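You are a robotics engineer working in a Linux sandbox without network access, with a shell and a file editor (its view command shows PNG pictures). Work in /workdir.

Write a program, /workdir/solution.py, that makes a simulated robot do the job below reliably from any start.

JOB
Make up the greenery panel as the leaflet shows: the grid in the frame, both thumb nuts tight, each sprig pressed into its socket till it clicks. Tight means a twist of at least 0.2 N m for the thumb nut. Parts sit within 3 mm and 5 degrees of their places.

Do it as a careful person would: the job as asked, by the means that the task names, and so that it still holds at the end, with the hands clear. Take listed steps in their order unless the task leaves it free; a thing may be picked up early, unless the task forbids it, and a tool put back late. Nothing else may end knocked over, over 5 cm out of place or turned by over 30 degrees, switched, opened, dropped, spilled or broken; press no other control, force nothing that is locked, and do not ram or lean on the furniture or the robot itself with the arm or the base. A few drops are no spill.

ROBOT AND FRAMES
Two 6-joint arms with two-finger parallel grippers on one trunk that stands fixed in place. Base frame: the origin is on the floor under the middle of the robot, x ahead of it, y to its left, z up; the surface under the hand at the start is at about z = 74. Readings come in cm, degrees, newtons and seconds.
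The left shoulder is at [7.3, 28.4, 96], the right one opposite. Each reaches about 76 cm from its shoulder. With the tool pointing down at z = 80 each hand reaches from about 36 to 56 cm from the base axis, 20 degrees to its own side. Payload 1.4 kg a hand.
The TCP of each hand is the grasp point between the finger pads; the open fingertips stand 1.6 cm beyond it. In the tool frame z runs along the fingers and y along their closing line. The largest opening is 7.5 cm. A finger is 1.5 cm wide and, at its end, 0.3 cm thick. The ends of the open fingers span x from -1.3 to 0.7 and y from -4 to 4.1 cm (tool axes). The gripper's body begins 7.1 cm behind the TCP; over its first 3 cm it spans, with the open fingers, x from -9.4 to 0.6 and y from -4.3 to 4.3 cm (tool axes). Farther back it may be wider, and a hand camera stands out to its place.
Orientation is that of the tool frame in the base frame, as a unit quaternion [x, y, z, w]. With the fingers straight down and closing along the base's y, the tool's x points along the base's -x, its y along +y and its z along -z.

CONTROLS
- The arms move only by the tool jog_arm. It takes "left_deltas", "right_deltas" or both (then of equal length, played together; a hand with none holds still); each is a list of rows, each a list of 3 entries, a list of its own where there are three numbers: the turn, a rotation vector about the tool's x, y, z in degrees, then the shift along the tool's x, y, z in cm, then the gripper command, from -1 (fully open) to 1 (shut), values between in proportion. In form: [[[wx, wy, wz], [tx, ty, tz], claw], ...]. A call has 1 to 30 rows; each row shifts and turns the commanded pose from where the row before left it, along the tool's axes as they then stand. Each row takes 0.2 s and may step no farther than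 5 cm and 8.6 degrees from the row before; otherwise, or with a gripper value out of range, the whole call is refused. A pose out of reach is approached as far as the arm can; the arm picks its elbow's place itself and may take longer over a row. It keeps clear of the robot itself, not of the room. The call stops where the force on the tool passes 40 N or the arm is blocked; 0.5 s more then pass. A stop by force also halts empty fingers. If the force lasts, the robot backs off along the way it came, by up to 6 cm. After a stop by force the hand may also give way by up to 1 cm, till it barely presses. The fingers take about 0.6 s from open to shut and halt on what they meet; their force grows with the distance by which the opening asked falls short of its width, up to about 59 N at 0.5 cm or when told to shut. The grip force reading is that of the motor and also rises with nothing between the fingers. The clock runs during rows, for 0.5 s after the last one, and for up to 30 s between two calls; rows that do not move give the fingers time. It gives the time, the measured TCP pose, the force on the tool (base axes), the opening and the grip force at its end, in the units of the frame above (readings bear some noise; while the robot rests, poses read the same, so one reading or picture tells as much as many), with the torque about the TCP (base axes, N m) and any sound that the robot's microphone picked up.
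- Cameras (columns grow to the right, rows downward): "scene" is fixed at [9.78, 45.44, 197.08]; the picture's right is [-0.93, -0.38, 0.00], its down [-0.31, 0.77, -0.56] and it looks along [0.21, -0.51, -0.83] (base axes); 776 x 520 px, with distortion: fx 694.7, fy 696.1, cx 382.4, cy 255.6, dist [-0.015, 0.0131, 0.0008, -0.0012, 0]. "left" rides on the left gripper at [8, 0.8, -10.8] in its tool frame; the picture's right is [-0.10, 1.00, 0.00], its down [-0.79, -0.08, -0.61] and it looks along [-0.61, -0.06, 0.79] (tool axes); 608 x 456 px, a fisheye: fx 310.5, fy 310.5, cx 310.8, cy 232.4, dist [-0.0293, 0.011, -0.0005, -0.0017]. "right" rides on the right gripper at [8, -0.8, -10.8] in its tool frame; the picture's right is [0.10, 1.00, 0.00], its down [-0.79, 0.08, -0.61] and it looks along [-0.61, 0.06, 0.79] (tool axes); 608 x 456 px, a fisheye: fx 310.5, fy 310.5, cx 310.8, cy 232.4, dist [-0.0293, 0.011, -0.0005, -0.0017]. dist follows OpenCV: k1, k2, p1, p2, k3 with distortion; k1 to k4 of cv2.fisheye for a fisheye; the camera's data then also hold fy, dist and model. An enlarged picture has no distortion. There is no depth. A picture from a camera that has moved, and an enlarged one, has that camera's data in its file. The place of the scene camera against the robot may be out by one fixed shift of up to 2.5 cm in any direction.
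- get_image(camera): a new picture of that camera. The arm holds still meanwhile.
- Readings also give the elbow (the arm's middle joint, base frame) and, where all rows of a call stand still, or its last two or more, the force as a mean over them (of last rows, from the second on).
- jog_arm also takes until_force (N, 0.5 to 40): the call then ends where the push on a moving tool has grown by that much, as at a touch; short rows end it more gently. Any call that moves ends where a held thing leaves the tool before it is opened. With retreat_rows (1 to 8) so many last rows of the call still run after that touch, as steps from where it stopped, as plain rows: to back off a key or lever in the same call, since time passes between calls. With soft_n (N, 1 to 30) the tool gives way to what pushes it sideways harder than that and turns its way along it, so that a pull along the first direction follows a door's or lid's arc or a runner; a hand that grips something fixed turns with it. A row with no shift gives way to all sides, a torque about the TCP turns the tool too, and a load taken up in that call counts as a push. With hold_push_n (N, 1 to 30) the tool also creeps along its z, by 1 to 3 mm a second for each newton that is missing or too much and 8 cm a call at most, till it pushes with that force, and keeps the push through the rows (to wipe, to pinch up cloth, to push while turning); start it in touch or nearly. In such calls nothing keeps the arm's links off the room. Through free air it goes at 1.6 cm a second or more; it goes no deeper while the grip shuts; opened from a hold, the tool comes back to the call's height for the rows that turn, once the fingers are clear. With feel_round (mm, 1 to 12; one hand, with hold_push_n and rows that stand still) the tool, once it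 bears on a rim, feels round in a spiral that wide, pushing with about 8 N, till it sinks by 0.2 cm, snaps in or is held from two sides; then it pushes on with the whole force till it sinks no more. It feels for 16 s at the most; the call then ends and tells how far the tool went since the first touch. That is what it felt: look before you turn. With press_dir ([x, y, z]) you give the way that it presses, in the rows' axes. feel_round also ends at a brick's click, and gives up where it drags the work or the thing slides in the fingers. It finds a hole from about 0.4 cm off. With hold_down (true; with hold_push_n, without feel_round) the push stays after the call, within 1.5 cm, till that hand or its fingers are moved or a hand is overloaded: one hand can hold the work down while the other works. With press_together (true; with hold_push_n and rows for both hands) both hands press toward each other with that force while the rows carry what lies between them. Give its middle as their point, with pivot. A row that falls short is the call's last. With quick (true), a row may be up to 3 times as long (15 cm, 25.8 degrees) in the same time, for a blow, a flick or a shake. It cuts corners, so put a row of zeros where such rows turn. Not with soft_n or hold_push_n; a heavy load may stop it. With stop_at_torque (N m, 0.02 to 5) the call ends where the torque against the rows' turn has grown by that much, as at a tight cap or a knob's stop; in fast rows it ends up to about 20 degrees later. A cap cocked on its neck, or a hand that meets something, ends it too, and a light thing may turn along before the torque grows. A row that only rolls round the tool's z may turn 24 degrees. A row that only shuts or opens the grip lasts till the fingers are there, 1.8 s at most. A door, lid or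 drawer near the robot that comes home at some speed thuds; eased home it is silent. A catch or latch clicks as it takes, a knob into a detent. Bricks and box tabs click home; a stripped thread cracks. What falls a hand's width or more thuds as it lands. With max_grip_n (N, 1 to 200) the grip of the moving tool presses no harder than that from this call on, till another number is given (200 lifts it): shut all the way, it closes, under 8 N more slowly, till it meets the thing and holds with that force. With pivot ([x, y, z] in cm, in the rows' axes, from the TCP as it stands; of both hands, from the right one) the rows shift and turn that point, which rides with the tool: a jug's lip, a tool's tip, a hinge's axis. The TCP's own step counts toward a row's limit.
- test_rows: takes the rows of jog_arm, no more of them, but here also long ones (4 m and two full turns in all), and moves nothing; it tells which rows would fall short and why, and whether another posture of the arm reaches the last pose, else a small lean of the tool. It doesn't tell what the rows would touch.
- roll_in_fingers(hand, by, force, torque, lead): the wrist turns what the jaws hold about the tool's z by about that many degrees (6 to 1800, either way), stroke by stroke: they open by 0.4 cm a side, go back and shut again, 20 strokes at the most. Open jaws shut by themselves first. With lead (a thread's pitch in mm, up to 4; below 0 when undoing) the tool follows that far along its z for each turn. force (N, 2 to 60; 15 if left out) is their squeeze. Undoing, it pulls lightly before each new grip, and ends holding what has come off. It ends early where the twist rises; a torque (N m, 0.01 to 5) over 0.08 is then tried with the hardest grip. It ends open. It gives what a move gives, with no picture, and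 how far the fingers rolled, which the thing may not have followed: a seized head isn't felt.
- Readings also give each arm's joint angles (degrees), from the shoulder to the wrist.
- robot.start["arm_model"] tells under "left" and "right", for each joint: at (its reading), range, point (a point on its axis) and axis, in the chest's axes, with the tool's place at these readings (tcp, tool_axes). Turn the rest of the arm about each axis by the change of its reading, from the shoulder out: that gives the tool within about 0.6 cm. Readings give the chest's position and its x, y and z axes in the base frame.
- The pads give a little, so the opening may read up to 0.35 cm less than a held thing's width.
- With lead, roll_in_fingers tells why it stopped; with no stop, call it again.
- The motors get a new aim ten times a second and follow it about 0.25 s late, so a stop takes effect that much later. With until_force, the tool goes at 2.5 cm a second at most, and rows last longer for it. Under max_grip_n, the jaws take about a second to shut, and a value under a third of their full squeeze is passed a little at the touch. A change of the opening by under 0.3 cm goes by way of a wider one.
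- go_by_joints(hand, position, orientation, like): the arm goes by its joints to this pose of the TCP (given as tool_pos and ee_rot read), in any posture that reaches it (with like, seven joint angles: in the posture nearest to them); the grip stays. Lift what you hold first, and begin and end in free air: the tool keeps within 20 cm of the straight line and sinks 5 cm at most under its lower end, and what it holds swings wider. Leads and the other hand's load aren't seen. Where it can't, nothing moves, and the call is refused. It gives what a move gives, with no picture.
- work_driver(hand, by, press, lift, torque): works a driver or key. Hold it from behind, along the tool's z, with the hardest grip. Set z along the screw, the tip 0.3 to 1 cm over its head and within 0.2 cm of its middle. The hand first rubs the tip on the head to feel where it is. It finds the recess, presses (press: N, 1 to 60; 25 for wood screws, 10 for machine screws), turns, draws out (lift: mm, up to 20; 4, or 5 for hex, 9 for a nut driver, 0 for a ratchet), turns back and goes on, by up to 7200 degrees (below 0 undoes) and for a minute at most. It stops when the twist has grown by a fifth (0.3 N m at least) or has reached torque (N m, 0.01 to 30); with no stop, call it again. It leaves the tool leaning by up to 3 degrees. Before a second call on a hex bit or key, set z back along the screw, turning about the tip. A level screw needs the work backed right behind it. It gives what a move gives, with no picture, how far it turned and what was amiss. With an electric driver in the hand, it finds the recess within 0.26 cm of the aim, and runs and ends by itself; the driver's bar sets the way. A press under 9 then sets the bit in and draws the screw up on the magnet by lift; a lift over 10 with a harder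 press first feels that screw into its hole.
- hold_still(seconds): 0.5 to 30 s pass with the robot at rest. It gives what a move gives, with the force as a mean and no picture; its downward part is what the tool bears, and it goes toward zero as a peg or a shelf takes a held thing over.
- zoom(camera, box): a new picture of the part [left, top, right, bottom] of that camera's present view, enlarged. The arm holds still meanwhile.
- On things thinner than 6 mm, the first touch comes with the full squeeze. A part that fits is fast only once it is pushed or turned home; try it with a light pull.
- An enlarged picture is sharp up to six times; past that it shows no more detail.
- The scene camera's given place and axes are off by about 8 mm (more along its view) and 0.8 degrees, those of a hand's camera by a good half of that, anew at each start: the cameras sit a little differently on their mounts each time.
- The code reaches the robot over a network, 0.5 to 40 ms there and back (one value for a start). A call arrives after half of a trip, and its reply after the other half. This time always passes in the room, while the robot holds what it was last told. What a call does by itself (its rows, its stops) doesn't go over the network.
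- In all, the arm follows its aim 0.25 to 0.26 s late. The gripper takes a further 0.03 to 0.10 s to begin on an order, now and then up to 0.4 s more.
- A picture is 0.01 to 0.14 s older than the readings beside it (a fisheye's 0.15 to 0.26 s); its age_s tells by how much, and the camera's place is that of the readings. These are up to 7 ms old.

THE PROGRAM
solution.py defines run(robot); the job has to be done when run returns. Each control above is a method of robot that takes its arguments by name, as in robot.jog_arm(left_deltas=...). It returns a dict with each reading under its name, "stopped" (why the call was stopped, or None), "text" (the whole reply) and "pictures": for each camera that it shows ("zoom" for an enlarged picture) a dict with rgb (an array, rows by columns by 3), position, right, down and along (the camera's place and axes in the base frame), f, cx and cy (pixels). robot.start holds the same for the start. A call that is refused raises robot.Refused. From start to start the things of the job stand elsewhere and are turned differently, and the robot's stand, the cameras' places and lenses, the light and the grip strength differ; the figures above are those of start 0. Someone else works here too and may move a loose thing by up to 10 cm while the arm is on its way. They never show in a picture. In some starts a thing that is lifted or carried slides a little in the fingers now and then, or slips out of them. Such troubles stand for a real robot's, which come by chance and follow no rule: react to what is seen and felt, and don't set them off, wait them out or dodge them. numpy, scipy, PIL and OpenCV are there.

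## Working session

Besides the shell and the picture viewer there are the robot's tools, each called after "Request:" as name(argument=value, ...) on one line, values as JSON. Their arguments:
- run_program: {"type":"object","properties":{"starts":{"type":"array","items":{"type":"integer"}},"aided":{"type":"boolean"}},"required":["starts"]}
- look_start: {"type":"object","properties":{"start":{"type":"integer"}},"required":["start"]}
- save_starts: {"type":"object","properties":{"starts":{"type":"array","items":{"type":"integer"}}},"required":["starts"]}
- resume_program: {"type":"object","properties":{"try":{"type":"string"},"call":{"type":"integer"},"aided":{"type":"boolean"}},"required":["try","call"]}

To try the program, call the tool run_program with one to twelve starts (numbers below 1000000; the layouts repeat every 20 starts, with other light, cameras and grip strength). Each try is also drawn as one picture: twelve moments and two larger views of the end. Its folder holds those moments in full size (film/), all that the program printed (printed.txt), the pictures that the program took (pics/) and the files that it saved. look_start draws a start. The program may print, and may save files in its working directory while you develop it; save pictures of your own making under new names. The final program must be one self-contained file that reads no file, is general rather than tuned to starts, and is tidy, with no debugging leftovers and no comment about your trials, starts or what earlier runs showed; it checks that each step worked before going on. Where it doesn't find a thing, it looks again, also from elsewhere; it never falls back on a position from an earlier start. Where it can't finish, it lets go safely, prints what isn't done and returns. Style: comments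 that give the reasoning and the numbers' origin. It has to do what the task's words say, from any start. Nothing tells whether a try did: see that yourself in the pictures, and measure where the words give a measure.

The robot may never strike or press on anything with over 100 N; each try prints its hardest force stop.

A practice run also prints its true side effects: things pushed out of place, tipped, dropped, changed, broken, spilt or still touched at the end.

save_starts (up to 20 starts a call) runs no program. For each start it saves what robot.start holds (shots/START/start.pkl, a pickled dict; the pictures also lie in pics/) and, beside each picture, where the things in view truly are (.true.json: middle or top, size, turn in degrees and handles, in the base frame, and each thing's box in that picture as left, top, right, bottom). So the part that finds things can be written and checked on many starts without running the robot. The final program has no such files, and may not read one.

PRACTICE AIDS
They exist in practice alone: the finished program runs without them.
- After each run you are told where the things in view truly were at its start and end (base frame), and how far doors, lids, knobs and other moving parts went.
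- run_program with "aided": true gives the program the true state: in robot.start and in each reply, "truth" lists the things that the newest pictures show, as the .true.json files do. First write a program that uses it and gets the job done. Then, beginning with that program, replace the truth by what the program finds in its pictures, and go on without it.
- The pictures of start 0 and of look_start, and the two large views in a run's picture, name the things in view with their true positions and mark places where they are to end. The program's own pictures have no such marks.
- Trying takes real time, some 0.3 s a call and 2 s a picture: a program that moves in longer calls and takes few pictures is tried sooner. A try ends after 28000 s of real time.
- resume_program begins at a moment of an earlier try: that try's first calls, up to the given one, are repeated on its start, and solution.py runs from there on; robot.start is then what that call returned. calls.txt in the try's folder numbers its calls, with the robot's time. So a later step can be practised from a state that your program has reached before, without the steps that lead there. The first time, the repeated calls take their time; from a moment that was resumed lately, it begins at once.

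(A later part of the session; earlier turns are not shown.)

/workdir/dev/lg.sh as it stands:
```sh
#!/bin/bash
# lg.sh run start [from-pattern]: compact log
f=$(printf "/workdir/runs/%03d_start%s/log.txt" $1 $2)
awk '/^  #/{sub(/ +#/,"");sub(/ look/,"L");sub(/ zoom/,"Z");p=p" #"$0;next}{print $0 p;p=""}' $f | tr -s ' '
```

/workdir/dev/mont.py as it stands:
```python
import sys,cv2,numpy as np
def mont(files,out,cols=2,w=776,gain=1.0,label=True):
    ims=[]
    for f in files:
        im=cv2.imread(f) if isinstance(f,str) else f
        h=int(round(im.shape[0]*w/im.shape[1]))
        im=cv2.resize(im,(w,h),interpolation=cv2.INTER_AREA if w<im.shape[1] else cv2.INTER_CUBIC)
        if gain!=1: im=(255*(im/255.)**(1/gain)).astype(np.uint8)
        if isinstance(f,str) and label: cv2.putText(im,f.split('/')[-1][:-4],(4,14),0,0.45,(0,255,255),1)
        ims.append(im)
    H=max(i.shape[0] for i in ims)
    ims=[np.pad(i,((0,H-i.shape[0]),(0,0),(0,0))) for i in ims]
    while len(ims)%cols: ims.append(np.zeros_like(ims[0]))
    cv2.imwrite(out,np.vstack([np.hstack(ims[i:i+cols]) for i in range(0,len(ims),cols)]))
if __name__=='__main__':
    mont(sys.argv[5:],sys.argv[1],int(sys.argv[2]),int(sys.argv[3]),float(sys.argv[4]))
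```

```bash
cd /workdir && cat src/90_job.py
```

```text
# ---------------------------------------------------------------------------
# The job
# ---------------------------------------------------------------------------

PINCH = np.array([0.0, 0.0, 1.0])      # the middle of the fingertips' flat ends, in the tool frame
GRID_MANNER = Manner(PINCH, 3.0, 4.0, (0,), range(0, 50, 10), 0)
GRID_POINTS = lattice(np.linspace(-12.7, 12.7, 9), np.linspace(-8, 8, 6), [0])
TIGHT = 0.38                           # N m: the 0.2 asked, and what friction may add to the reading


def pinch(heading, lean, foot):
    """Poses in which the fingertips hold an upright round thing and end level with its point foot."""
    R = hand_axes(heading, lean)
    drop = np.maximum(0.7 * sind(lean), -0.45 * sind(lean)) + 0.6 * cosd(lean)
    return pose(R, foot + np.multiply.outer(drop, UP) - R @ PINCH)


class Job(Handler):
    def __init__(self, robot):
        super().__init__(robot)
        self.studied, self.nuts = set(), {}
        self.layer = None          # the arm that is calibrated on the frame and lays the grid
        self.mishaps = (Trouble, robot.Refused, ValueError)     # the last from a fit with nothing to go by

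    def steps(self):
        """The leaflet's steps in their order."""
        yield "finding the parts", self.survey
        yield "the grid in the frame", self.seat_grid
        for number in range(NUT.count):
            yield f"{NUT.name} {number + 1}", partial(self.fasten, number)
        for kind in PLANTING:
            for number in range(kind.count):
                yield f"{kind.name} {number + 1}", partial(self.plant, kind, number)

    def do(self):
        steps = list(self.steps())
        while steps and self.attempt(*steps[0], 6):
            del steps[0]
            checkpoint(self, len(steps))
        if self.busy:
            self.attempt("drawing back", partial(self.rest, self.busy), 3)
        print("Not done: " + ", ".join(name for name, _ in steps) if steps else "The panel is made up.")

    def attempt(self, name, step, times):
        for _ in range(times):
            try:
                log('==', name, self.arms[0].reply['time_s'], self.arms[1].reply['time_s'])
                step()
                return True
            except self.mishaps as trouble:
                print(f"{name}: {trouble}")
                log('TROUBLE', trouble)
                self.let_go()
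                self.doubt_grid()
        return False

    def let_go(self):
        """Empty the hand safely after a step has gone wrong."""
        arm = self.busy
        for _ in range(2):
            with suppress(*self.mishaps):
                if self.held and not arm.clicked:
                    self.check_grip()
                    self.lay_down()
        if arm and arm.claw == 1:
            thing = self.held
            with suppress(*self.mishaps):
                if arm.gap > 0.5:      # there is no better place for it than right below
                    arm.lower(raised(arm.T, TABLE + 2 - arm.T[2, 3]), 6)
            with suppress(*self.mishaps):
                self.release(arm, manner(thing.kind) if thing else GRID_MANNER._replace(opening=max(arm.gap + 1.2, 3)))
            if thing:
                self.lost, thing.axis, thing.fitted = thing, UP, arm.clicked
                thing.centre[2] = TABLE + thing.kind.height + thing.fitted * (FRAME_FLOOR + SOCKET_TOP - STEM_LENGTH)

    # -- The grid -----------------------------------------------------------

    def plan_grid(self, grid):
        """The arm, its pose on one of the grid's sockets, and the grid's pose in the frame."""
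        index, heading, lean = lattice(range(len(SOCKETS)), HEADINGS, GRID_MANNER.leans).T
        sockets = SOCKETS[index.astype(int)]
        poses = pinch(heading, lean, np.column_stack([sockets, np.full(len(index), BAR + 0.2)]))
        # Best is a grip at the middle, where the grid hangs level, with an eye to either side of the camera.
        awkward = lean / 15 + norm(sockets) / 2 + np.abs(cosd(heading))
        plans = []
        for arm, turn in itertools.product(self.arms, (0, 180)):
            seat = flat_pose(0, 0, turn, FRAME_FLOOR)
            cost = awkward + sum(self.cost(arm, T @ poses, GRID_MANNER.opening) for T in (grid, self.frame.T @ seat))
            plans.append((cost.min() + 2 * (arm is not self.layer), arm, poses[cost.argmin()], seat))
        cost, *plan = min(plans, key=lambda plan: plan[0])
        if np.isinf(cost):
            raise Trouble("the grid is out of reach")
        return plan

    def locate_grid(self, arm, near):
        """The grid's pose, looked for near a pose and then everywhere."""
        arm.set_gap(FULL_GAP)
        for look in (lambda: self.views(arm, near[:3, 3], 27, 2), self.look_round):
            for pic in look():
                guesses = [near] + [match_from_above(pic, Grid, TABLE + z) for z in (0, FRAME_RIM)]
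                fits = [fit for fit in (fit_panel(pic, Grid, guess) for guess in guesses) if fit]
                if fits:
                    return max(fits, key=lambda fit: fit.count).T
        raise Trouble("the grid is nowhere to be seen")

    def is_seated(self, grid):
        """Both eyes are round their studs and down on the back board; on a stud's top one is 1.8 cm higher."""
        eyes = np.abs(apply(inv(self.frame.T) @ grid, [[STUD_X, 0, 0], [-STUD_X, 0, 0]]))
        log('eyes', eyes.ravel())
        return bool(np.all(np.abs(eyes - [STUD_X, 0, FRAME_FLOOR]) < [0.7, 0.7, 0.45]))

    def seat_grid(self):
        for _ in range(4):
            self.loose_grid = self.locate_grid(self.layer or self.plan_grid(self.loose_grid)[0], self.loose_grid)
            if self.is_seated(self.loose_grid):
                self.grid = Panel(Grid, self.loose_grid, TABLE + FRAME_FLOOR)
                return
            arm, grip, seat = self.plan_grid(self.loose_grid)
            if arm is not self.layer:
                self.calibrate(arm, self.frame, 27, (-15, 0, 15, 30, 45))
                self.layer = arm
            if self.take_grid(arm, grip):
                self.lay_grid(arm, inv(grip), seat)
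        raise Trouble("the grid does not go down over the studs")

    def take_grid(self, arm, grip):
        arm.set_gap(GRID_MANNER.opening)
        self.travel(arm, raised(self.loose_grid @ grip, 5))
        for height in (1.8, 0):
            fit = fit_panel(arm.look(), Grid, self.loose_grid)
            if not fit:
                return False
            self.loose_grid = fit.T
            arm.settle(raised(fit.T @ grip, height))
        arm.shut(200)
        if arm.gap < SOCKET_RADIUS:
            raise Trouble("the fingers missed the grid")
        arm.move_by(3 * UP, 0.7)
        arm.pause()
        return True

    def lay_grid(self, arm, in_hand, seat):
        """Carry the held grid to the frame and lower its eyes over the studs."""

        def held(pics):
            fit = fit_near(pics, Grid, arm.T @ in_hand, (4, 4), 0.5, 0.5, (1.0, 0.6, 0.35, 0.2, 0.12))
            log('held', fit.count, fit.support, fit.x)
            if arm.gap < SOCKET_RADIUS or fit.support < 0.35:
                raise Trouble("the grid slipped in the fingers")
            return inv(arm.T) @ fit.T

        in_hand, frame = held([arm.look()]), self.frame.T
        try:
            self.draw_out(arm, apply(arm.T @ in_hand, GRID_POINTS))
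            self.travel(arm, raised(frame @ seat @ inv(in_hand), 3.2), apply(in_hand, GRID_POINTS))
            for attempt in range(8):
                zooms = [arm.zoom(apply(frame, [x, 0, STUD_TOP]), 3) for x in (STUD_X, -STUD_X)]
                in_hand = held([arm.look(), *zooms])
                # Two lines of sight fix the studs' place; their direction is known from the whole frame.
                fit = fit_near(zooms, Studs, self.frame.T, (0, 0.1), 0.3, 0, (0.7, 0.4, 0.2, 0.1))
                log('studs', fit.count, fit.support, fit.x)
                if fit.support > 0.3:
                    frame = fit.T
                home = frame @ seat @ inv(in_hand)
                arm.settle(raised(home, STUD_TOP - FRAME_FLOOR + 0.3), 0.06, 0.25)
                log('settled', rotvec((arm.T @ inv(home))[:3, :3]), (arm.T - home)[:3, 3])
                # Every other look only brings the eyes close over the studs.
                if attempt % 2 and arm.feel_down(raised(home, -0.2)) < 0.6:
                    break
        finally:
            self.loose_grid = arm.T @ in_hand
        log('left', (arm.T - home)[:3, 3], arm.value('wrist_force'), arm.reply['stopped'])
        self.release(arm, GRID_MANNER)

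    def draw_out(self, arm, points):
        """Bring the held grid out from under the robot's base plate, by the shortest way that leaves it room."""
        if self.room.top(points).max() >= PLATE_TOP:
            ways = lattice(range(-14, 15), range(-14, 15), [0])
            moved = points + ways[:, None]
            clash = np.maximum(self.skyline(moved, 0.5) - moved[..., 2], 0).max(1).reshape(29, 29)
            arm.move_by(ways[np.argmin(5 * ndimage.maximum_filter(clash, 3).ravel() + norm(ways))])

    def study(self, arm):
        """Calibrate an arm on the seated grid before it first works there."""
        if arm not in self.studied:
            self.calibrate(arm, self.grid, 24, (0, 15, 30))
            self.studied.add(arm)

    def nearness(self, point):
        """How near a point of the grid, as it was seated, is to the right arm's side, where most parts lie."""
        return -norm(apply(self.loose_grid, point) - shoulder("right"))

    def doubt_grid(self):
        """Have the seated grid measured anew: the frame has a little play between its stops."""
        if self.studied:
            self.grid, self.studied = Panel(Grid, self.grid.T, self.grid.z), set()

    def on_grid(self, arm, zoom, point):
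        """Where a point of the seated grid lies, as the hand's camera sees it now."""
        fit = fit_near([arm.look(), zoom], Grid, self.grid.T, (0.15, 0.3), 0.2, 0.06, (0.5, 0.3, 0.2, 0.12))
        log(' grid', fit.count, fit.support, fit.x)
        return apply(fit.T, point)

    # -- The nuts -----------------------------------------------------------

    def fasten(self, number):
        """Fit a nut. The stud farther from the parts gets the first choice of nuts."""
        x = sorted((STUD_X, -STUD_X), key=lambda x: self.nearness([x, 0, 0]))[number]
        if x not in self.nuts:
            self.nuts[x] = self.set_nut(x)
        self.tighten(x)
        self.doubt_grid()

    def set_nut(self, x):
        """Put a nut on a stud, where it sinks by 0.38 cm before its thread begins."""
        top = [x, 0, STUD_TOP - FRAME_FLOOR]
        self.fetch(NUT, apply(self.grid.T, top))
        arm, nut = self.busy, self.held
        stud = self.mate(apply(self.grid.T, top), lambda zoom, _: self.on_grid(arm, zoom, top), 0.24)
        if self.held_foot()[2] < stud[2] - 0.75:
            arm.move_by(2 * UP, 0.5)
            raise Trouble("the nut went down beside its stud")
        # Its thread is started while it is still pressed on; a loose nut is easily wiped off.
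        turns = pose(about(2, np.arange(-8, -130, -8)), self.held_foot()) @ shift(-self.held_foot()) @ arm.T
        free = np.cumprod(self.cost(arm, turns, NUT_MANNER.opening) < 2.5).sum()
        arm.follow([arm.T, *turns[:free]], 4.5, 8.5)
        log('started', free, arm.value('wrist_force'), self.held_foot() - stud)
        self.release(arm, NUT_MANNER._replace(hover=0))
        nut.fitted, nut.axis, nut.centre = True, UP, stud + (EYE_TOP + NUT.height - top[2]) * UP
        return nut

    def stroke(self, arm, nut):
        """The hand poses of the longest clockwise stroke round a nut.

        At a lean of 12 degrees the wrist stays nearly over the nut; more lean reaches farther.
        """
        offset, strokes = nut.centre - shoulder(arm.hand), [(-np.inf, [])]
        headings = atan2d(offset[1], offset[0]) + np.arange(104, -105, -8)
        for lean in (12, 0, 20, 28, 36):
            poses = pinch(headings, np.full(len(headings), lean), nut.centre - 0.4 * UP)
            runs, count = ndimage.label(self.cost(arm, raised(poses, 1), NUT_MANNER.opening, nut) < 2.5)
            strokes += [(np.sum(runs == run) - abs(lean - 12) / 4, poses[runs == run]) for run in range(1, count + 1)]
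        return max(strokes, key=lambda stroke: stroke[0])[1]

    def tighten(self, x):
        """Run the nut down stroke by stroke (6.3 turns), then twist it tight in small steps."""
        nut = self.nuts[x]
        arm = max(self.arms, key=lambda arm: len(self.stroke(arm, nut)) * (1.5 if arm is self.busy else 1))
        self.study(arm)
        stroke = self.stroke(arm, nut)
        if len(stroke) < 6:
            raise Trouble("there is no room to turn the nut")
        log('stroke', len(stroke), stroke[0][:3, 2])

        def grip_afresh(force):
            arm.set_gap(NUT_MANNER.opening)
            arm.follow(stroke[norm((stroke - arm.T)[:, :3, 1]).argmin()::-1], 4.5, 8.5)
            arm.settle(stroke[0], 0.2)
            arm.shut(force)
            if arm.gap < NUT.radius:
                self.nuts.pop(x).fitted = False
                raise Trouble("the nut is not on its stud")

        if norm(arm.T[:3, 3] - nut.centre) > 2.5:
            self.travel(arm, raised(stroke[0], 2.5))
        turned = 0
        while turned < 4500:
            grip_afresh(30)
            # The hand sinks with the nut, and at first presses it into its thread.
            sinking = np.linspace(0, 0.1, len(stroke) - 1) + 0.15 * (turned < 360)
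            arm.follow(raised(stroke[1:], -sinking[:, None]), 4.5, 8.5, stop_at_torque=0.25)
            turned += 8 * (len(stroke) - 1)
            log(' turned', turned, arm.value('wrist_force'), arm.value('moment')[2], arm.gap, bool(arm.reply['stopped']))
            if arm.reply["stopped"] or turned > 2600:
                grip_afresh(200)
                if self.twist(arm, nut):
                    break
        else:
            raise Trouble("the nut does not get tight")
        self.release(arm, NUT_MANNER)
        if turned < 2000 and not self.is_down(arm, x):
            raise Trouble("the nut is not down on the grid")

    def is_down(self, arm, x):
        """Whether a nut is seen to lie on its eye; at the start of its thread it is 0.63 cm higher."""
        zoom = arm.zoom(self.nuts[x].centre, 4)
        seat = shift(self.on_grid(arm, zoom, [x, 0, EYE_TOP + NUT.height]))
        fit = fit_near([zoom], Nut, seat, (1, 0), 0.01, 0.5, (0.6, 0.3, 0.2))
        log('nut', fit.support, fit.x)
        return fit.support > 0.35 and fit.x[5] < 0.45

    @staticmethod
    def twist(arm, nut):
        """Turn by 2 degrees at a time; True once the nut has twice in a row stood up to TIGHT."""
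        step = pose(about(2, -2), nut.centre) @ shift(-nut.centre)
        torques = [0]
        for _ in range(18):
            arm.move(step @ arm.T)
            torques.append(arm.value("moment")[2])
            if min(torques[-2:]) > TIGHT:
                break
        log('twist', torques)
        return min(torques[-2:]) > TIGHT

    # -- The sprigs ---------------------------------------------------------

    def plant(self, kind, number):
        """Fit a sprig. The sockets farthest from the parts come first, so that no sprig is later in the hand's way."""
        top = sorted(([*xy, SOCKET_TOP] for xy in PLANTING[kind]), key=self.nearness)[number]
        if any(thing.fitted and norm((thing.centre - apply(self.grid.T, top))[:2]) < 2 for thing in self.things):
            return
        self.fetch(kind, apply(self.grid.T, top))
        arm = self.busy

        def find_socket(zoom, near):
            fit = fit_near([zoom], Socket, shift(near), (0, 0), 0.25, 0.04, (0.5, 0.3, 0.15, 0.1))
            log(' socket', fit.count, fit.support, fit.x[3:])
            return fit.T[:3, 3] if fit.support > 0.35 else near

        for _ in range(2):         # it may have gone down beside the socket
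            if self.press(arm, self.mate(apply(self.grid.T, top), find_socket, 0.5)):
                self.held.fitted = True
                self.release(arm, SPRIG_MANNER._replace(opening=5.2))
                return
            arm.move_by(3.5 * UP, 0.5)
        raise Trouble(f"the {kind.name} does not click")

    def press(self, arm, socket):
        """Press the held sprig home; True if it has clicked, which takes about 7 N, more if the stem rubs."""
        for last in (False, True):
            home = self.upright(arm.T[:3, :3], [*self.held_foot()[:2], socket[2] - STEM_LENGTH])
            way_back = arm.ease_down(raised(home, -0.6), 18)
            log(' press', (arm.T - home)[:3, 3], rotvec((inv(home) @ arm.T)[:3, :3]), int(lean_of(home)), arm.value('wrist_force'), arm.clicked, len(way_back))
            beside = arm.T[2, 3] < home[2, 3] - 0.42      # the hand's give at 18 N accounts for 0.3 cm
            arm.jog(way_back[:-3])
            if arm.clicked or beside or last:
                break
            arm.set_gap(arm.gap + 0.6)     # it leans in the socket, and rights itself when it is let go
            arm.shut(SQUEEZE)
            log(' RIGHTED', arm.clicked)
            self.check_grip()
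        return arm.clicked


def run(robot):
    Job(robot).do()
```

```bash
cd /workdir && for s in 84 93; do echo "### $s"; ls -la runs/040_start$s | head -20; cat runs/040_start$s/printed.txt; tail -8 runs/040_start$s/calls.txt | cut -c1-200; dev/lg.sh 40 $s | tail -20; done; free -m; cat /sys/fs/cgroup/memory.max /sys/fs/cgroup/memory.events /sys/fs/cgroup/memory.peak 2>/dev/null; dmesg 2>/dev/null | tail
```

```text
### 84
total 1484
drwxr-xr-x   5 agent agent    4096 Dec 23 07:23 .
drwxr-xr-x 109 agent agent    4096 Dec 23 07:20 ..
-rw-r--r--   1 agent agent     766 Jan  1  1970 calls.txt
drwxr-xr-x   2 agent agent    4096 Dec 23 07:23 film
-rw-r--r--   1 agent agent 1370818 Jan  1  1970 film.png
-rw-r--r--   1 agent agent     387 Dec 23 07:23 log.txt
drwxr-xr-x   2 agent agent    4096 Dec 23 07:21 p
drwxr-xr-x   2 agent agent    4096 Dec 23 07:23 pics
-rw-r--r--   1 agent agent       0 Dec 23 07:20 printed.txt
-rw-r--r--   1 agent agent  114422 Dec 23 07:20 solution.py
-rw-r--r--   1 agent agent    3499 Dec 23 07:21 trace.txt
35 36.1 s jog_arm
36 36.1 s get_image
37 38.5 s jog_arm
38 39.2 s jog_arm
39 39.3 s get_image
40 41.0 s jog_arm
41 41.8 s jog_arm
42 41.8 s get_image
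== finding the parts 0.0 0.0
heads thumb nut [0.98 0.95 0.53 0.51] #3L #6L #9L #12L #15L #18L #21L #24L #27L #30L #33L #36L #39L #42L
heads white sprig [0.9 0.49 0.47]
heads yellow sprig [0.95 0.95 0.94 0.94 0.54 0.53]
heads purple sprig [0.99 0.97 0.54 0.49]
heads boxwood sprig [0.97 0.97 0.93 0.92]
### 93
total 24548
drwxr-xr-x   5 agent agent     4096 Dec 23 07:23 .
drwxr-xr-x 109 agent agent     4096 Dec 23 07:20 ..
-rw-r--r--   1 agent agent      878 Jan  1  1970 calls.txt
-rw-r--r--   1 agent agent  1681827 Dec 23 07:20 cp14.pkl
drwxr-xr-x   2 agent agent     4096 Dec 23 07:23 film
-rw-r--r--   1 agent agent  1435766 Jan  1  1970 film.png
-rw-r--r--   1 agent agent      498 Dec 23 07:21 log.txt
drwxr-xr-x   2 agent agent     4096 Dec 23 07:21 p
drwxr-xr-x   2 agent agent     4096 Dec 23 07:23 pics
-rw-r--r--   1 agent agent        0 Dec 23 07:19 printed.txt
-rw-r--r--   1 agent agent 21868455 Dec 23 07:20 room.pkl
-rw-r--r--   1 agent agent   114422 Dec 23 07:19 solution.py
-rw-r--r--   1 agent agent     3975 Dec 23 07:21 trace.txt
41 41.7 s jog_arm
42 41.7 s get_image
43 59.6 s jog_arm
44 60.3 s jog_arm
45 60.3 s get_image
46 64.7 s jog_arm
47 65.4 s jog_arm
48 65.4 s get_image
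== finding the parts 0.0 0.0
heads thumb nut [0.95 0.91 0.49 0.49] #3L #6L #9L #12L #15L #18L #21L #24L #27L #30L #33L #36L #39L #42L
heads white sprig [0.93 0.52 0.48]
heads yellow sprig [0.96 0.93 0.93 0.92 0.52 0.43]
heads purple sprig [0.98 0.92 0.56 0.51]
heads boxwood sprig [0.98 0.97 0.97 0.97]
checkpoint 14 call 42
== the grid in the frame 20.2 41.7
eyes [32.22 7.61 0.09 30.4 14.76 0.06] #45L
               total        used        free      shared  buff/cache   available
Mem:            3984         371        2930          13         931        3613
Swap:              0           0           0
```

```bash
cd /workdir && dev/lg.sh 40 92 | sed -n '/== boxwood sprig 1/,/== boxwood sprig 2/p' | cut -c1-220 | head -40; awk '$1>=740 && $1<=762' runs/040_start92/trace.txt; sed -n 740,765p runs/040_start92/calls.txt
```

```text
== boxwood sprig 1 20.1 1192.5
stem 0.55 0.55 [0. 0. 1.] #738L #739Z #742L #743Z
located boxwood sprig [ 32.22 -42.26 77.77] [0. 0. 1.] 0.95
plan 0.0 right [ 0.47 -0. 0.88]
take 0.92 [ 0. -0.03 0.03] #747Z
take 0.86 [-0.01 -0.01 0.03] #749Z
gap 4.07 [-0.24 0.03 0.26]
 inhand 58 0.87 [ 0. 0. 0. 0.01 0. -0.07] #752Z
 inhand 33 1.0 [ 0.26 -0.48 -0.13 0. -0. 0.01]
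 STOP 753 stopped in row 11 (right hand): the held thing left the tool; the commanded pose is now the measured one
TROUBLE what the right hand held has slipped out
 NOTE 754 heard: thud, thud
== boxwood sprig 1 20.1 1226.2
study None None #759L
study None None #762L
study None None #765L
study None None #768L
TROUBLE a boxwood sprig is nowhere to be seen #771L #772Z #776L #777Z #784L #787L #790L #793L #796L #799L #802L #809L #812L #815L #818L #821L #824L #827L
== boxwood sprig 1 1305.0 1333.7
study None None #830L
study None None #833L
study None None #837L
study None None #840L
stem 0.53 0.55 [-0.06 -0.03 1. ] #843L #844Z #847L #848Z
located boxwood sprig [ 42.93 -63.25 77.82] [0. 0. 1.] 0.93
plan 0.0 right [ 0.47 -0. 0.88]
take 0.9 [-0.06 -0.07 0.05] #852Z
take 0.9 [ 0.02 0.03 -0.01] #855Z
gap 4.18 [-0.37 -0.1 0.27]
 inhand 58 0.84 [ 0. 0. 0. -0.09 0. -0.13] #858Z
 inhand 29 0.88 [ 0.28 -0.44 -0.16 -0.01 0.01 -0. ]
 inhand 57 0.8 [ 0. 0. 0. 0.02 0. -0.03] #861Z
 inhand 30 0.91 [-0.05 -0.27 0.01 0. 0. 0.01]
 socket 66 0.67 [-0.19 -0. -0.01]
 sunk [ 0.04 0.02 -0.86] [-1.6, -0.5, -0.1]
 press [0.02 0.02 0.05] [ 0.01 0.27 -0. ] 27 [-0.4, -0.8, 2.1] True 2
checkpoint 3 call 875
== boxwood sprig 2 1305.0 1408.2
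740 1206.1 r 29 [ 29.51   3.56 160.18] [-1.51  7.23  0.56] -> [32.1, -44.67, 85.16] [-1.8, 0.6, 0.8] [0.0, 0.01, 0.06] 7.47 False False
741 1207.0 r 1 [0. 0. 0.] [0. 0. 0.] -> [32.1, -44.67, 85.17] [-1.3, 0.7, -0.4] [0.01, -0.03, 0.03] 7.47 False False
744 1209.2 r 1 [0. 0. 0.] [0. 0. 0.] -> [31.97, -44.65, 85.07] [1.3, 0.1, 0.0] [-0.03, 0.01, 0.02] 5.59 False False
745 1213.1 r 16 [-14.53 -23.15 -58.76] [3.34 0.12 1.48] -> [33.68, -42.08, 82.95] [-0.3, -1.0, 2.1] [0.04, 0.02, 0.0] 5.59 False False
746 1214.0 r 1 [0. 0. 0.] [0. 0. 0.] -> [33.67, -42.08, 82.95] [0.5, 0.3, 1.8] [0.05, 0.02, -0.04] 5.59 False False
748 1216.4 r 7 [ 0.01 -0.24 -0.24] [ 2.14 -0.42  3.87] -> [33.52, -42.19, 78.53] [0.3, 0.4, 1.5] [-0.03, 0.03, 0.01] 5.59 False False
750 1218.7 r 2 [0. 0. 0.] [0. 0. 0.] -> [33.57, -42.26, 78.53] [1.0, 0.1, 2.3] [0.02, 0.05, 0.0] 4.07 False False
751 1220.3 r 5 [0. 0. 0.] [-1.41 -0.01 -2.65] -> [33.36, -42.12, 81.39] [0.4, -0.8, -1.4] [-0.02, -0.04, 0.0] 4.07 False False
753 1223.4 r 18 [-37.87   3.44 -70.38] [ 2.16 33.62 -0.05] -> [44.69, -34.49, 87.79] [1.2, -0.3, -0.1] [0.03, -0.03, 0.04] 0.0 True False
754 1224.7 r 1 [0. 0. 0.] [0. 0. 0.] -> [44.51, -34.57, 87.76] [0.4, 0.2, -0.7] [-0.02, -0.02, -0.02] 5.62 False False
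755 1226.2 r 4 [-0. -0.  0.] [-2.16  0.29 -3.95] -> [44.57, -34.55, 92.32] [-0.5, 0.5, -2.1] [-0.02, -0.05, 0.0] 5.62 False False
756 1227.8 r 1 [0. 0. 0.] [0. 0. 0.] -> [44.52, -34.54, 92.36] [1.7, -1.6, -0.4] [0.02, 0.0, 0.03] 7.51 False False
757 1231.6 r 10 [ 0.71 11.25  2.52] [6.96 7.77 4.08] -> [47.73, -25.63, 86.49] [-1.6, -0.5, 1.0] [-0.02, -0.01, 0.01] 7.51 False False
758 1232.5 r 1 [0. 0. 0.] [0. 0. 0.] -> [47.73, -25.64, 86.49] [-1.5, 0.4, -0.5] [0.0, -0.02, 0.03] 7.51 False False
760 1239.1 r 28 [ -11.24    2.55 -159.78] [-0.55 -7.97  0.08] -> [49.18, -28.01, 86.63] [-2.9, -0.5, -0.3] [-0.01, -0.02, -0.02] 7.51 False False
761 1240.0 r 1 [0. 0. 0.] [0. 0. 0.] -> [49.19, -28.0, 86.63] [-1.8, -0.7, 0.6] [0.03, -0.01, -0.01] 7.51 False False
740 1206.1 s jog_arm
741 1207.0 s jog_arm
742 1207.2 s get_image
743 1207.5 s zoom
744 1209.2 s jog_arm
745 1213.1 s jog_arm
746 1214.0 s jog_arm
747 1214.2 s zoom
748 1216.4 s jog_arm
749 1216.8 s zoom
750 1218.7 s jog_arm
751 1220.3 s jog_arm
752 1220.5 s zoom
753 1223.4 s jog_arm
754 1224.7 s jog_arm
755 1226.2 s jog_arm
756 1227.8 s jog_arm
757 1231.6 s jog_arm
758 1232.5 s jog_arm
759 1232.7 s get_image
760 1239.1 s jog_arm
761 1240.0 s jog_arm
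762 1240.2 s get_image
763 1245.2 s jog_arm
764 1246.0 s jog_arm
765 1246.2 s get_image
```

```bash
cd /workdir && grep -l -E "left the tool|slipped" runs/*/log.txt; grep -H -E "left the tool|slipped" runs/*/log.txt | cut -c1-160; ls runs | wc -l; echo; dev/lg.sh 40 91 | sed -n '/== boxwood sprig 2/,$p' | cut -c1-200 | head -150
```

```text
runs/024_start39/log.txt
runs/037_start30/log.txt
runs/039_start64/log.txt
runs/039_start70/log.txt
runs/040_start91/log.txt
runs/040_start92/log.txt
runs/024_start39/log.txt:  STOP 69 stopped in row 6 (left hand): the held thing left the tool; the commanded pose is now the measured one
runs/024_start39/log.txt:  STOP 98 stopped in row 7 (left hand): the held thing left the tool; the commanded pose is now the measured one
runs/037_start30/log.txt:  STOP 441 stopped in row 1 (right hand): the held thing left the tool; the commanded pose is now the measured one
runs/037_start30/log.txt:TROUBLE what the right hand held has slipped out
runs/039_start64/log.txt:  STOP 484 stopped in row 1 (right hand): the held thing left the tool; the commanded pose is now the measured one
runs/039_start64/log.txt:TROUBLE what the right hand held has slipped out
runs/039_start70/log.txt:  STOP 498 stopped in row 1 (right hand): the held thing left the tool; the commanded pose is now the measured one
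runs/039_start70/log.txt:TROUBLE what the right hand held has slipped out
runs/040_start91/log.txt:  STOP 760 stopped in row 17 (right hand): the held thing left the tool; the commanded pose is now the measured one
runs/040_start91/log.txt:TROUBLE what the right hand held has slipped out
runs/040_start91/log.txt:TROUBLE a boxwood sprig slipped out of the fingers
runs/040_start92/log.txt:  STOP 753 stopped in row 11 (right hand): the held thing left the tool; the commanded pose is now the measured one
runs/040_start92/log.txt:TROUBLE what the right hand held has slipped out
107

== boxwood sprig 2 20.3 1121.6
stem 0.06 0.65 [0.54 0.82 0.17] #652L #653Z #656L #657Z
stem fit 57 0.66 [ 0.58 0.81 -0.01] [ 0.05 0.14 -0.01]
stem -0.14 0.92 [0.56 0.82 0.1 ] #661L #662Z #665L #666Z
stem fit 105 0.72 [0.57 0.82 0.02] [ 0.03 0.09 -0.04]
located boxwood sprig [ 39.45 -45.21 76.14] [0.57 0.82 0.02] 0.72
plan 8.72 right [ 0.97 0.26 -0. ]
take 0.8 [-0.09 -0.13 -0.02] #670Z
take 0.71 [-0.01 -0. 0.01] #672Z
gap 4.41 [-0.28 0.02 0.18]
 inhand 54 0.64 [ 0. 0. 0. -0.02 -0. -0.05] #676Z
 inhand 41 0.95 [ 0.05 -0.05 0.69 0.01 -0.01 0.02]
lay 10.5 [32.39 -0.2 76.33] [-0.42 0.73 0.54]
stem -0.15 0.54 [-0.12 0.58 0.81] #694L #695Z #699L #700Z
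stem fit 40 0.85 [-0.21 0.63 0.75] [-0.01 -0.09 -0.03]
stem -0.65 1.37 [-0.35 0.7 0.62] #703L #704Z #707L #708Z
stem fit 94 0.68 [-0.37 0.75 0.55] [-0.04 0.05 0.06]
located boxwood sprig [32.43 0. 76.29] [-0.37 0.75 0.54] 0.68
plan 0.0 right [ 0.47 -0. 0.88]
take 0.91 [ 0.01 -0.13 0.01] #712Z
take 0.9 [ 0.11 -0.08 0.01] #715Z
gap 4.14 [-0.27 0.03 0.24]
 inhand 48 0.72 [ 0. 0. 0. 0.01 -0. -0.07] #721Z
 inhand 31 0.94 [ 0.94 -0.23 -0.49 -0. -0. 0. ]
 inhand 48 0.71 [ 0. 0. 0. 0.03 -0. -0.04] #724Z
 inhand 31 0.94 [ 0.15 -0.04 -0.08 -0. 0. 0. ]
 socket 67 0.68 [-0.12 0.23 -0.01]
 sunk [ 0.05 -0.11 -0.94] [-1.4, -0.1, 1.7]
 press [-0.01 -0. -0.06] [ 0.08 -0. -0.04] 27 [-5.8, 0.3, 4.5] True 3
checkpoint 2 call 740
== boxwood sprig 3 20.3 1255.1
stem 0.24 0.26 [ 0.04 -0.05 1. ] #744L #745Z #748L #749Z
located boxwood sprig [ 31.81 -59.07 77.92] [0. 0. 1.] 0.94
plan 0.64 right [ 0.34 -0. 0.94]
take 0.93 [-0.03 -0.01 0. ] #754Z
take 0.79 [-0.02 -0.08 -0.02] #756Z
gap 4.12 [-0.26 0.12 0.23]
 inhand 55 0.72 [ 0. 0. 0. 0.04 -0. -0.02] #759Z
 inhand 19 0.9 [ 0.86 -0.65 -0.32 -0.05 -0. -0.02]
 STOP 760 stopped in row 17 (right hand): the held thing left the tool; the commanded pose is now the measured one
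TROUBLE what the right hand held has slipped out
== boxwood sprig 3 20.3 1293.8
study None None #766L
study None None #769L
study None None #773L
study None None #777L
MOVED [ 43.95 -29.05 77.85] [ 46.45 -35.55 76.55] #780L #781Z #784L #785Z
speed [-0.01 0.02 0. ] [ 45.84 -34.86 76.17] #789L #791L
plan 22.66 right [0.33 0.26 0.91]
stem -0.45 0.46 [-0.51 -0.39 -0.77] #794L #795Z #798L #799Z
stem fit 33 0.67 [-0.39 -0.32 -0.86] [-0.01 -0.01 -0.05]
stem -0.95 0.95 [ 0.04 0.05 -1. ] #802L #803Z #806L #807Z
stem fit 64 0.71 [ 0.02 0.03 -1. ] [ 0.03 0.01 -0.12]
located boxwood sprig [ 45.58 -34.93 76.44] [ 0.02 0.03 -1. ] 0.71
plan 24.54 right [-0.3 -0.26 -0.92]
take 0.42 [ 0.08 -0.06 0.05] #811Z
take 0.39 [-0.19 -0.05 -0.04] #814Z
 NOTE 815 heard: pop
gap 4.28 [0.31 0.02 0.46]
 inhand 25 0.31 [ 0. 0. 0. -0.09 0. -0.11] #817Z
 inhand 23 0.56 [ 4.42 -0.62 -0.96 0.07 0.03 0.09]
lay 23.97 [38. -5. 76.17] [-0.35 0.6 -0.72]
stem -0.31 0.46 [-0.24 0.6 -0.77] #837L #838Z #841L #842Z
stem fit 55 0.98 [-0.47 0.86 -0.22] [-0.02 0.08 -0.03]
stem -0.36 0.6 [-0.29 0.68 -0.67] #845L #846Z #849L #850Z
stem fit 76 0.72 [-0.27 0.65 -0.71] [ 0.05 0.01 -0.01]
located boxwood sprig [37.94 -5.14 75.94] [-0.27 0.65 -0.71] 0.72
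plan 8.16 right [ 0.98 -0. -0.21]
take 0.94 [-0.19 -0.01 0.01] #854Z
take 0.92 [-0. 0.06 0.01] #856Z
gap 4.1 [-0.3 0.09 0.33]
 inhand 58 0.78 [ 0. 0. 0. 0.03 0. -0.04] #864Z
 inhand 29 1.0 [-0.21 0.19 -1.04 -0.02 -0. -0. ]
lay 11.73 [31.53 -0.92 76.33] [-0.64 0.54 0.54]
MOVED [31.38 -0.83 76.25] [35.38 -0.33 76.55] #883L #884Z #888L #889Z
speed [ 0.02 -0.01 0. ] [35.67 -0.11 76.17] #893L #895L
plan 0.0 right [ 0.47 -0. 0.88]
stem -0.15 0.53 [0.38 0.69 0.62] #898L #899Z #903L #904Z
stem fit 46 0.77 [0.39 0.7 0.6 ] [0.02 0.04 0.01]
stem -0.4 1.01 [0.32 0.76 0.56] #907L #908Z #911L #912Z
stem fit 92 0.71 [0.34 0.76 0.56] [ 0.05 -0.01 0.04]
located boxwood sprig [35.75 -0.12 76.31] [0.35 0.76 0.54] 0.71
plan 1.5 right [ 0.79 -0. 0.62]
take 0.93 [-0.18 0.12 0.01] #916Z
take 0.85 [ 0.06 -0.09 0.01] #918Z
gap 4.14 [-0.34 -0.01 0.26]
 inhand 45 0.82 [ 0. 0. 0. -0.01 -0. -0.08] #925Z
 inhand 47 1.0 [ 0.67 -0.39 -0.91 -0.05 -0. -0.01]
 inhand 34 0.62 [0. 0. 0. 0.17 0. 0.08] #928Z
 inhand 27 0.57 [ 0.09 -0.27 -0.15 -0.13 -0.01 -0.06]
 socket 18 0.25 [-0.02 -0.07 0. ]
 sunk [ 0.14 -0.02 0.55] [-1.8, 1.1, 10.2]
 felt [ 0.27 -0.05 0.63] [0.5, 1.0, 4.6]
 RIM 0.55
 inhand 35 0.61 [ 0. 0. 0. 0.07 0. -0.01] #940Z
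 inhand 37 0.79 [-0.41 0.18 0.58 -0.1 -0.01 -0.05]
 socket 16 0.2 [ 0.01 -0.02 0. ]
 sunk [ 0.01 -0.01 -0.47] [-0.3, 0.0, 2.0]
 felt [ 0.07 0.01 -0.66] [-2.0, 2.6, 10.0]
 press [-0.1 0.18 0.54] [ 1.1 -2.68 -1.46] 51 [-2.0, 2.6, 10.0] True 0
checkpoint 1 call 952
== boxwood sprig 4 20.3 1590.2
stem -0.25 0.18 [-0.22 0.16 0.96] #956L #957Z #960L #961Z
located boxwood sprig [ 53.17 -56.77 78.07] [0. 0. 1.] 0.91
plan 0.86 right [ 0.47 -0. 0.88]
take 0.93 [-0.02 -0.02 0.03] #965Z
take 0.76 [ 0.04 -0.01 0.05] #967Z
gap 4.12 [-0.29 0.02 0.09]
 inhand 37 0.58 [ 0. 0. 0. -0.08 0. -0.12] #970Z
 inhand 31 0.89 [-0.27 0.25 0.14 0.08 0. 0.04]
 inhand 41 0.63 [ 0. 0. 0. 0.02 0. -0.04] #973Z
 inhand 33 1.0 [-0.03 -0.24 0.02 0.01 0. 0.01]
 socket 1 0.01 [0.02 0.01 0. ]
 sunk [-0.03 0.04 -0.33] [-3.8, -0.4, 9.6]
 felt [-0.02 -0.1 -0.28] [0.9, -0.5, 7.0]
 RIM -0.33
 inhand 36 0.59 [ 0. 0. 0. 0. 0. -0.01] #987Z
 inhand 25 0.76 [-0.06 -0.37 0.03 0.02 -0. 0.02]
 socket 5 0.05 [ 0.1 -0.19 -0. ]
 sunk [ 0.09 0.01 -0.69] [-2.8, -0.3, 9.7]
 press [0.51 0.09 0.08] [ 0.26 -1.37 -0.28] 27 [-0.8, 2.5, 21.3] False 9
 NOTE 1010 right hand out of reach, approached as far as the arm can: row 1 (row 1: the arm can't take that pose from this posture; short by 0.0 cm and 3.0 degrees)
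 RIGHTED False
TROUBLE a boxwood sprig slipped out of the fingers
== boxwood sprig 4 20.3 1679.4
study None None #1017L
study None None #1020L
study None None #1024L
study None None #1027L
MOVED [ 44.09 -38.17 77.85] [ 46.09 -35.67 77.85] #1030L #1031Z #1034L #1035Z
speed [-0.66 -1.03 0. ] [ 46.49 -31.49 76.17] #1039L #1041L
speed [0.09 0.13 0. ] [ 48.38 -31.28 76.17] #1045L #1047L
speed [-1.03 0.48 0. ] [ 45.33 -30.9 76.17] #1051L #1053L
speed [ 0.07 -0.03 0. ] [ 47.78 -34.8 76.17] #1057L #1059L
plan 9.36 right [ 0.34 -0. 0.94]
stem 0.1 0.99 [0.54 0.72 0.44] #1062L #1063Z #1066L #1067Z
stem fit 72 0.82 [0.51 0.74 0.44] [0.01 0.07 0.06]
stem 0.17 1.77 [0.49 0.71 0.5 ] #1070L #1071Z #1074L #1075Z
stem fit 136 0.73 [0.52 0.75 0.41] [ 0.04 0.1 -0.03]
located boxwood sprig [ 46.06 -35.35 78.25] [0.52 0.75 0.41] 0.73
plan 12.14 right [ 0.42 -0.71 0.57]
take 0.62 [-0.01 -0.08 0.02] #1079Z
take 0.62 [ 0.01 -0.1 0.04] #1082Z
gap 4.12 [-0.27 -0.13 0.2 ]
 inhand 55 0.81 [ 0. 0. 0. -0.09 0. -0.12] #1085Z
 inhand 33 0.97 [-1.95 -0.16 0.48 -0.02 0.03 -0. ]
 inhand 44 0.67 [0. 0. 0. 0.23 0. 0.11] #1088Z
 inhand 21 0.6 [ 0.07 -0.59 -2.8 -0.07 0.01 -0.03]
 socket 3 0.03 [0.06 0. 0. ]
 sunk [0.17 0.03 0.57] [-2.3, -2.9, 13.1]
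```

View /workdir/runs/040_start92/film.png

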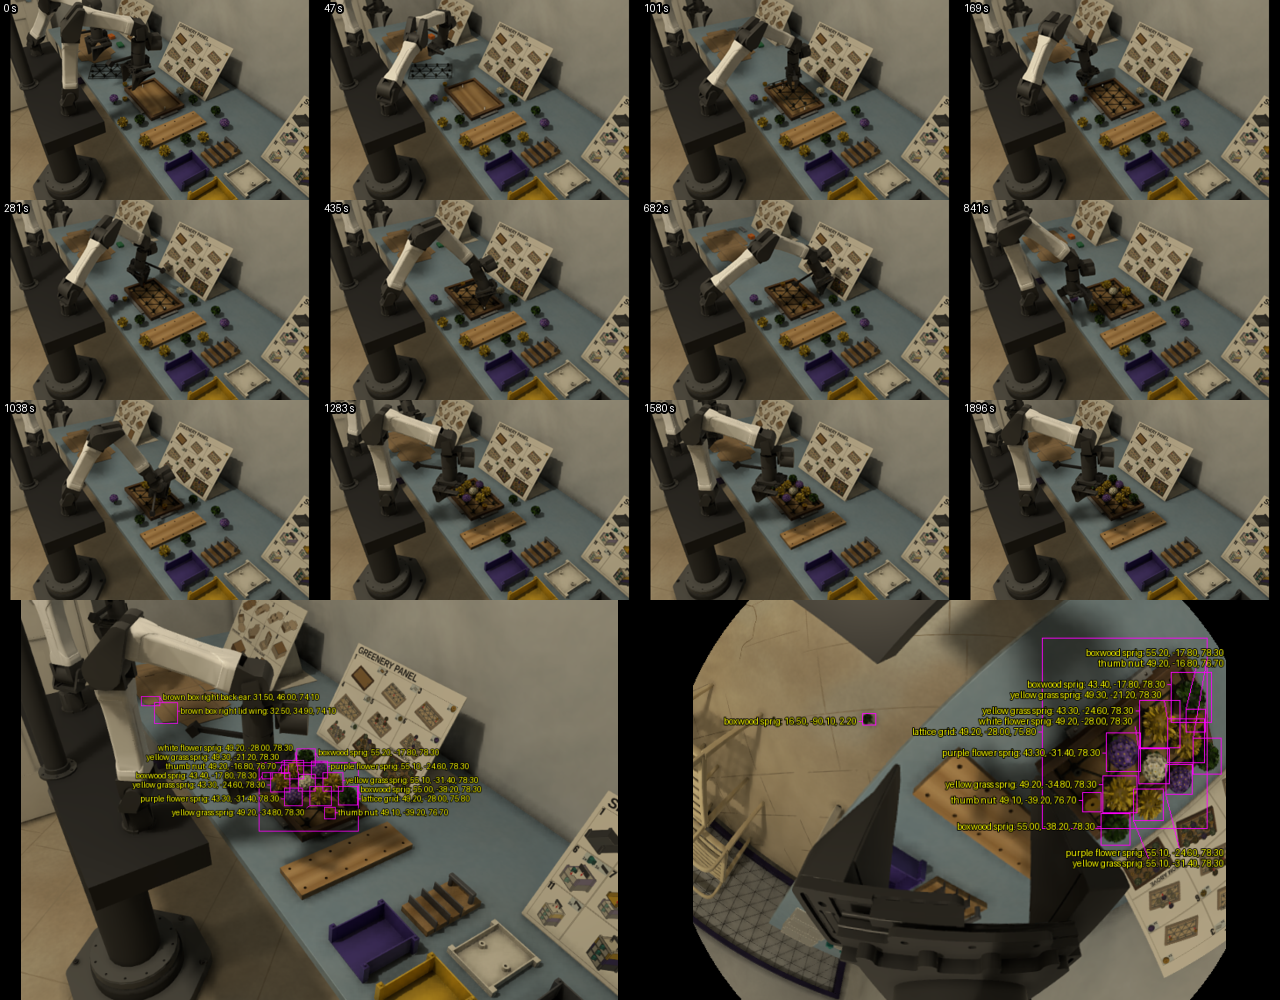

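```bash
cd /workdir && awk '$1>=757 && $1<=763 || $1>=808 && $1<=820' runs/040_start91/trace.txt; cat dev/v.py dev/util.py; cd dev; python3 v.py 40 91 4 400 766 777 795 803 811 814 817 928 973 987 1017 1027
```

```text
757 1285.1 r 2 [0. 0. 0.] [0. 0. 0.] -> [31.79, -59.76, 78.3] [-1.3, 0.5, 0.3] [0.0, 0.02, -0.02] 4.12 False False
758 1286.8 r 5 [0. 0. 0.] [-1.02 -0.01 -2.82] -> [31.67, -59.64, 81.04] [-0.3, 0.5, -1.1] [-0.05, 0.01, -0.01] 4.12 False False
760 1291.1 r 21 [11.47  0.37 59.25] [-22.06  30.55   4.65] -> [43.57, -28.74, 87.48] [-2.2, -0.1, -1.3] [0.01, -0.03, -0.03] 0.02 True False
761 1292.4 r 1 [0. 0. 0.] [0. 0. 0.] -> [43.55, -28.69, 87.47] [-0.7, 0.0, -0.8] [-0.02, 0.0, 0.01] 5.64 False False
762 1293.8 r 4 [-0.01 -0.    0.  ] [-1.05  0.07 -4.38] -> [43.47, -28.59, 91.77] [-0.4, 0.2, -0.2] [0.0, -0.04, 0.02] 5.64 False False
763 1295.5 r 1 [0. 0. 0.] [0. 0. 0.] -> [43.43, -28.57, 91.79] [0.3, 0.6, -0.9] [0.01, -0.02, -0.01] 7.5 False False
808 1369.3 r 1 [0. 0. 0.] [0. 0. 0.] -> [44.03, -38.41, 82.91] [-0.8, 0.6, 1.3] [-0.02, -0.02, 0.03] 5.6 False False
809 1374.4 r 22 [41.25 22.54 93.54] [-3.59  6.68  2.79] -> [45.75, -33.42, 81.18] [-0.2, -0.5, 1.7] [0.04, 0.03, -0.02] 5.6 False False
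810 1375.3 r 1 [0. 0. 0.] [0. 0. 0.] -> [45.74, -33.42, 81.17] [0.1, 0.5, 1.2] [0.01, 0.04, 0.01] 5.6 False False
812 1377.7 r 7 [0.32 0.06 0.25] [ 1.42 -0.19  4.36] -> [45.2, -34.47, 77.08] [-0.4, 0.9, 12.5] [0.32, -0.06, 0.03] 5.59 False False
813 1378.5 r 1 [ 0.09 -0.04 -0.05] [0.03 0.1  0.24] -> [45.19, -34.41, 77.03] [-3.9, 1.6, 17.4] [0.45, -0.1, 0.07] 5.57 False False
815 1380.8 r 2 [0. 0. 0.] [0. 0. 0.] -> [45.59, -34.66, 77.02] [-0.5, 2.2, 14.2] [-0.03, -0.06, 0.06] 4.28 False False
816 1382.5 r 5 [0. 0. 0.] [-0.97 -0.69 -2.75] -> [45.65, -34.48, 78.91] [1.7, 0.0, -5.7] [-0.08, -0.07, 0.01] 4.28 False False
818 1387.6 r 17 [-18.95  41.51  14.12] [15.3  19.4   1.39] -> [37.57, -4.98, 78.05] [0.7, 0.0, 1.1] [-0.05, 0.01, 0.04] 4.28 False False
819 1388.5 r 1 [0. 0. 0.] [0. 0. 0.] -> [37.56, -4.98, 78.05] [0.1, 0.2, 1.1] [-0.04, 0.0, 0.03] 4.28 False False
820 1389.6 r 1 [-0.73 -0.11 -0.25] [-0.16  0.18  0.12] -> [37.65, -4.88, 77.8] [1.4, 1.1, 1.4] [-0.07, 0.05, 0.02] 4.28 False False
# v.py run start cols width n...
from exp import *
a=list(map(int,sys.argv[1:])); mont([lab(shot(a[:2],n)) for n in a[4:]],'/workdir/view/a.png',a[2],a[3])
import json,pickle,glob,sys,time
from sol import *
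import sol
from mont import mont
np.set_printoptions(precision=2,suppress=True,linewidth=190)
class FakeArm:
    def __init__(s,hand,q=None,gap=7.5): s.hand=hand; s.q=q; s.gap=gap; s.errors=ArmErrors(hand)
def rawpic(path):
    p=json.load(open(path[:-4]+'.json')); p['rgb']=cv2.imread(path)[:,:,::-1].copy(); return p
def loadpic(path,hand=None,gap=7.5,tint=None,arm=None):
    p=rawpic(path); name=path[:-4].split('_')[-1]
    if arm: hand=arm.hand
    hand=hand or (name if name in SIDE else None)
    if tint is None: tint=table_colour(rawpic(path.rsplit('/',1)[0]+f'/000_{hand or "scene"}.png')['rgb'])
    if hand:
        arm=arm or FakeArm(hand); arm.gap=gap; arm.q=inverse(hand,Picture(p,tint).stand@inv(nominal_mount(hand)))
    return Picture(p,tint,arm)
def truth(s):
    th={}
    for c in ['scene','left','right']:
        for t in json.load(open(f'/workdir/shots/{s%20}/pics/000_{c}.true.json'))['things']: th[(t['name'],tuple(t.get('centre',[])))]=t
    return list(th.values())
def show(pic,g=0.7): return (255*(pic.rgb[:,:,::-1]/255.)**g).astype(np.uint8).copy()
def dots(im,uv,col=(0,0,255),r=1,k=1):
    for p in np.reshape(uv,(-1,2)):
        if np.all(np.abs(p)<5000): cv2.circle(im,tuple(np.round(((p+.5)*k-.5)*8).astype(int).tolist()),int(r*8),col,-1,cv2.LINE_AA,3)
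    return im
def tri(pics,uvs):
    A=np.zeros((3,3));b=np.zeros(3)
    for p,uv in zip(pics,uvs):
        d=p.T[:3,:3]@p.rays(uv); M=np.eye(3)-np.outer(d,d); A+=M; b+=M@p.T[:3,3]
    return np.linalg.solve(A,b)
def plot(series,w=1500,h=260,title=''):
    Y=np.array(series,float); lo,hi=Y.min(),Y.max(); im=np.full((h,w,3),255,np.uint8)
    cols=[(0,0,220),(0,160,0),(220,0,0),(0,160,220),(200,0,200),(0,0,0)]
    for v in np.linspace(lo,hi,5):
        y=int(h-12-(v-lo)/(hi-lo+1e-9)*(h-24)); cv2.line(im,(0,y),(w,y),(220,220,220)); cv2.putText(im,f'{v:.2f}',(0,y),0,.4,(0,0,0))
    for k,y in enumerate(Y):
        P=np.c_[np.linspace(45,w-5,len(y)),h-12-(y-lo)/(hi-lo+1e-9)*(h-24)].astype(np.int32); cv2.polylines(im,[P],False,cols[k%6],1,cv2.LINE_AA)
    cv2.putText(im,title,(60,14),0,.5,(0,0,0)); return im
```

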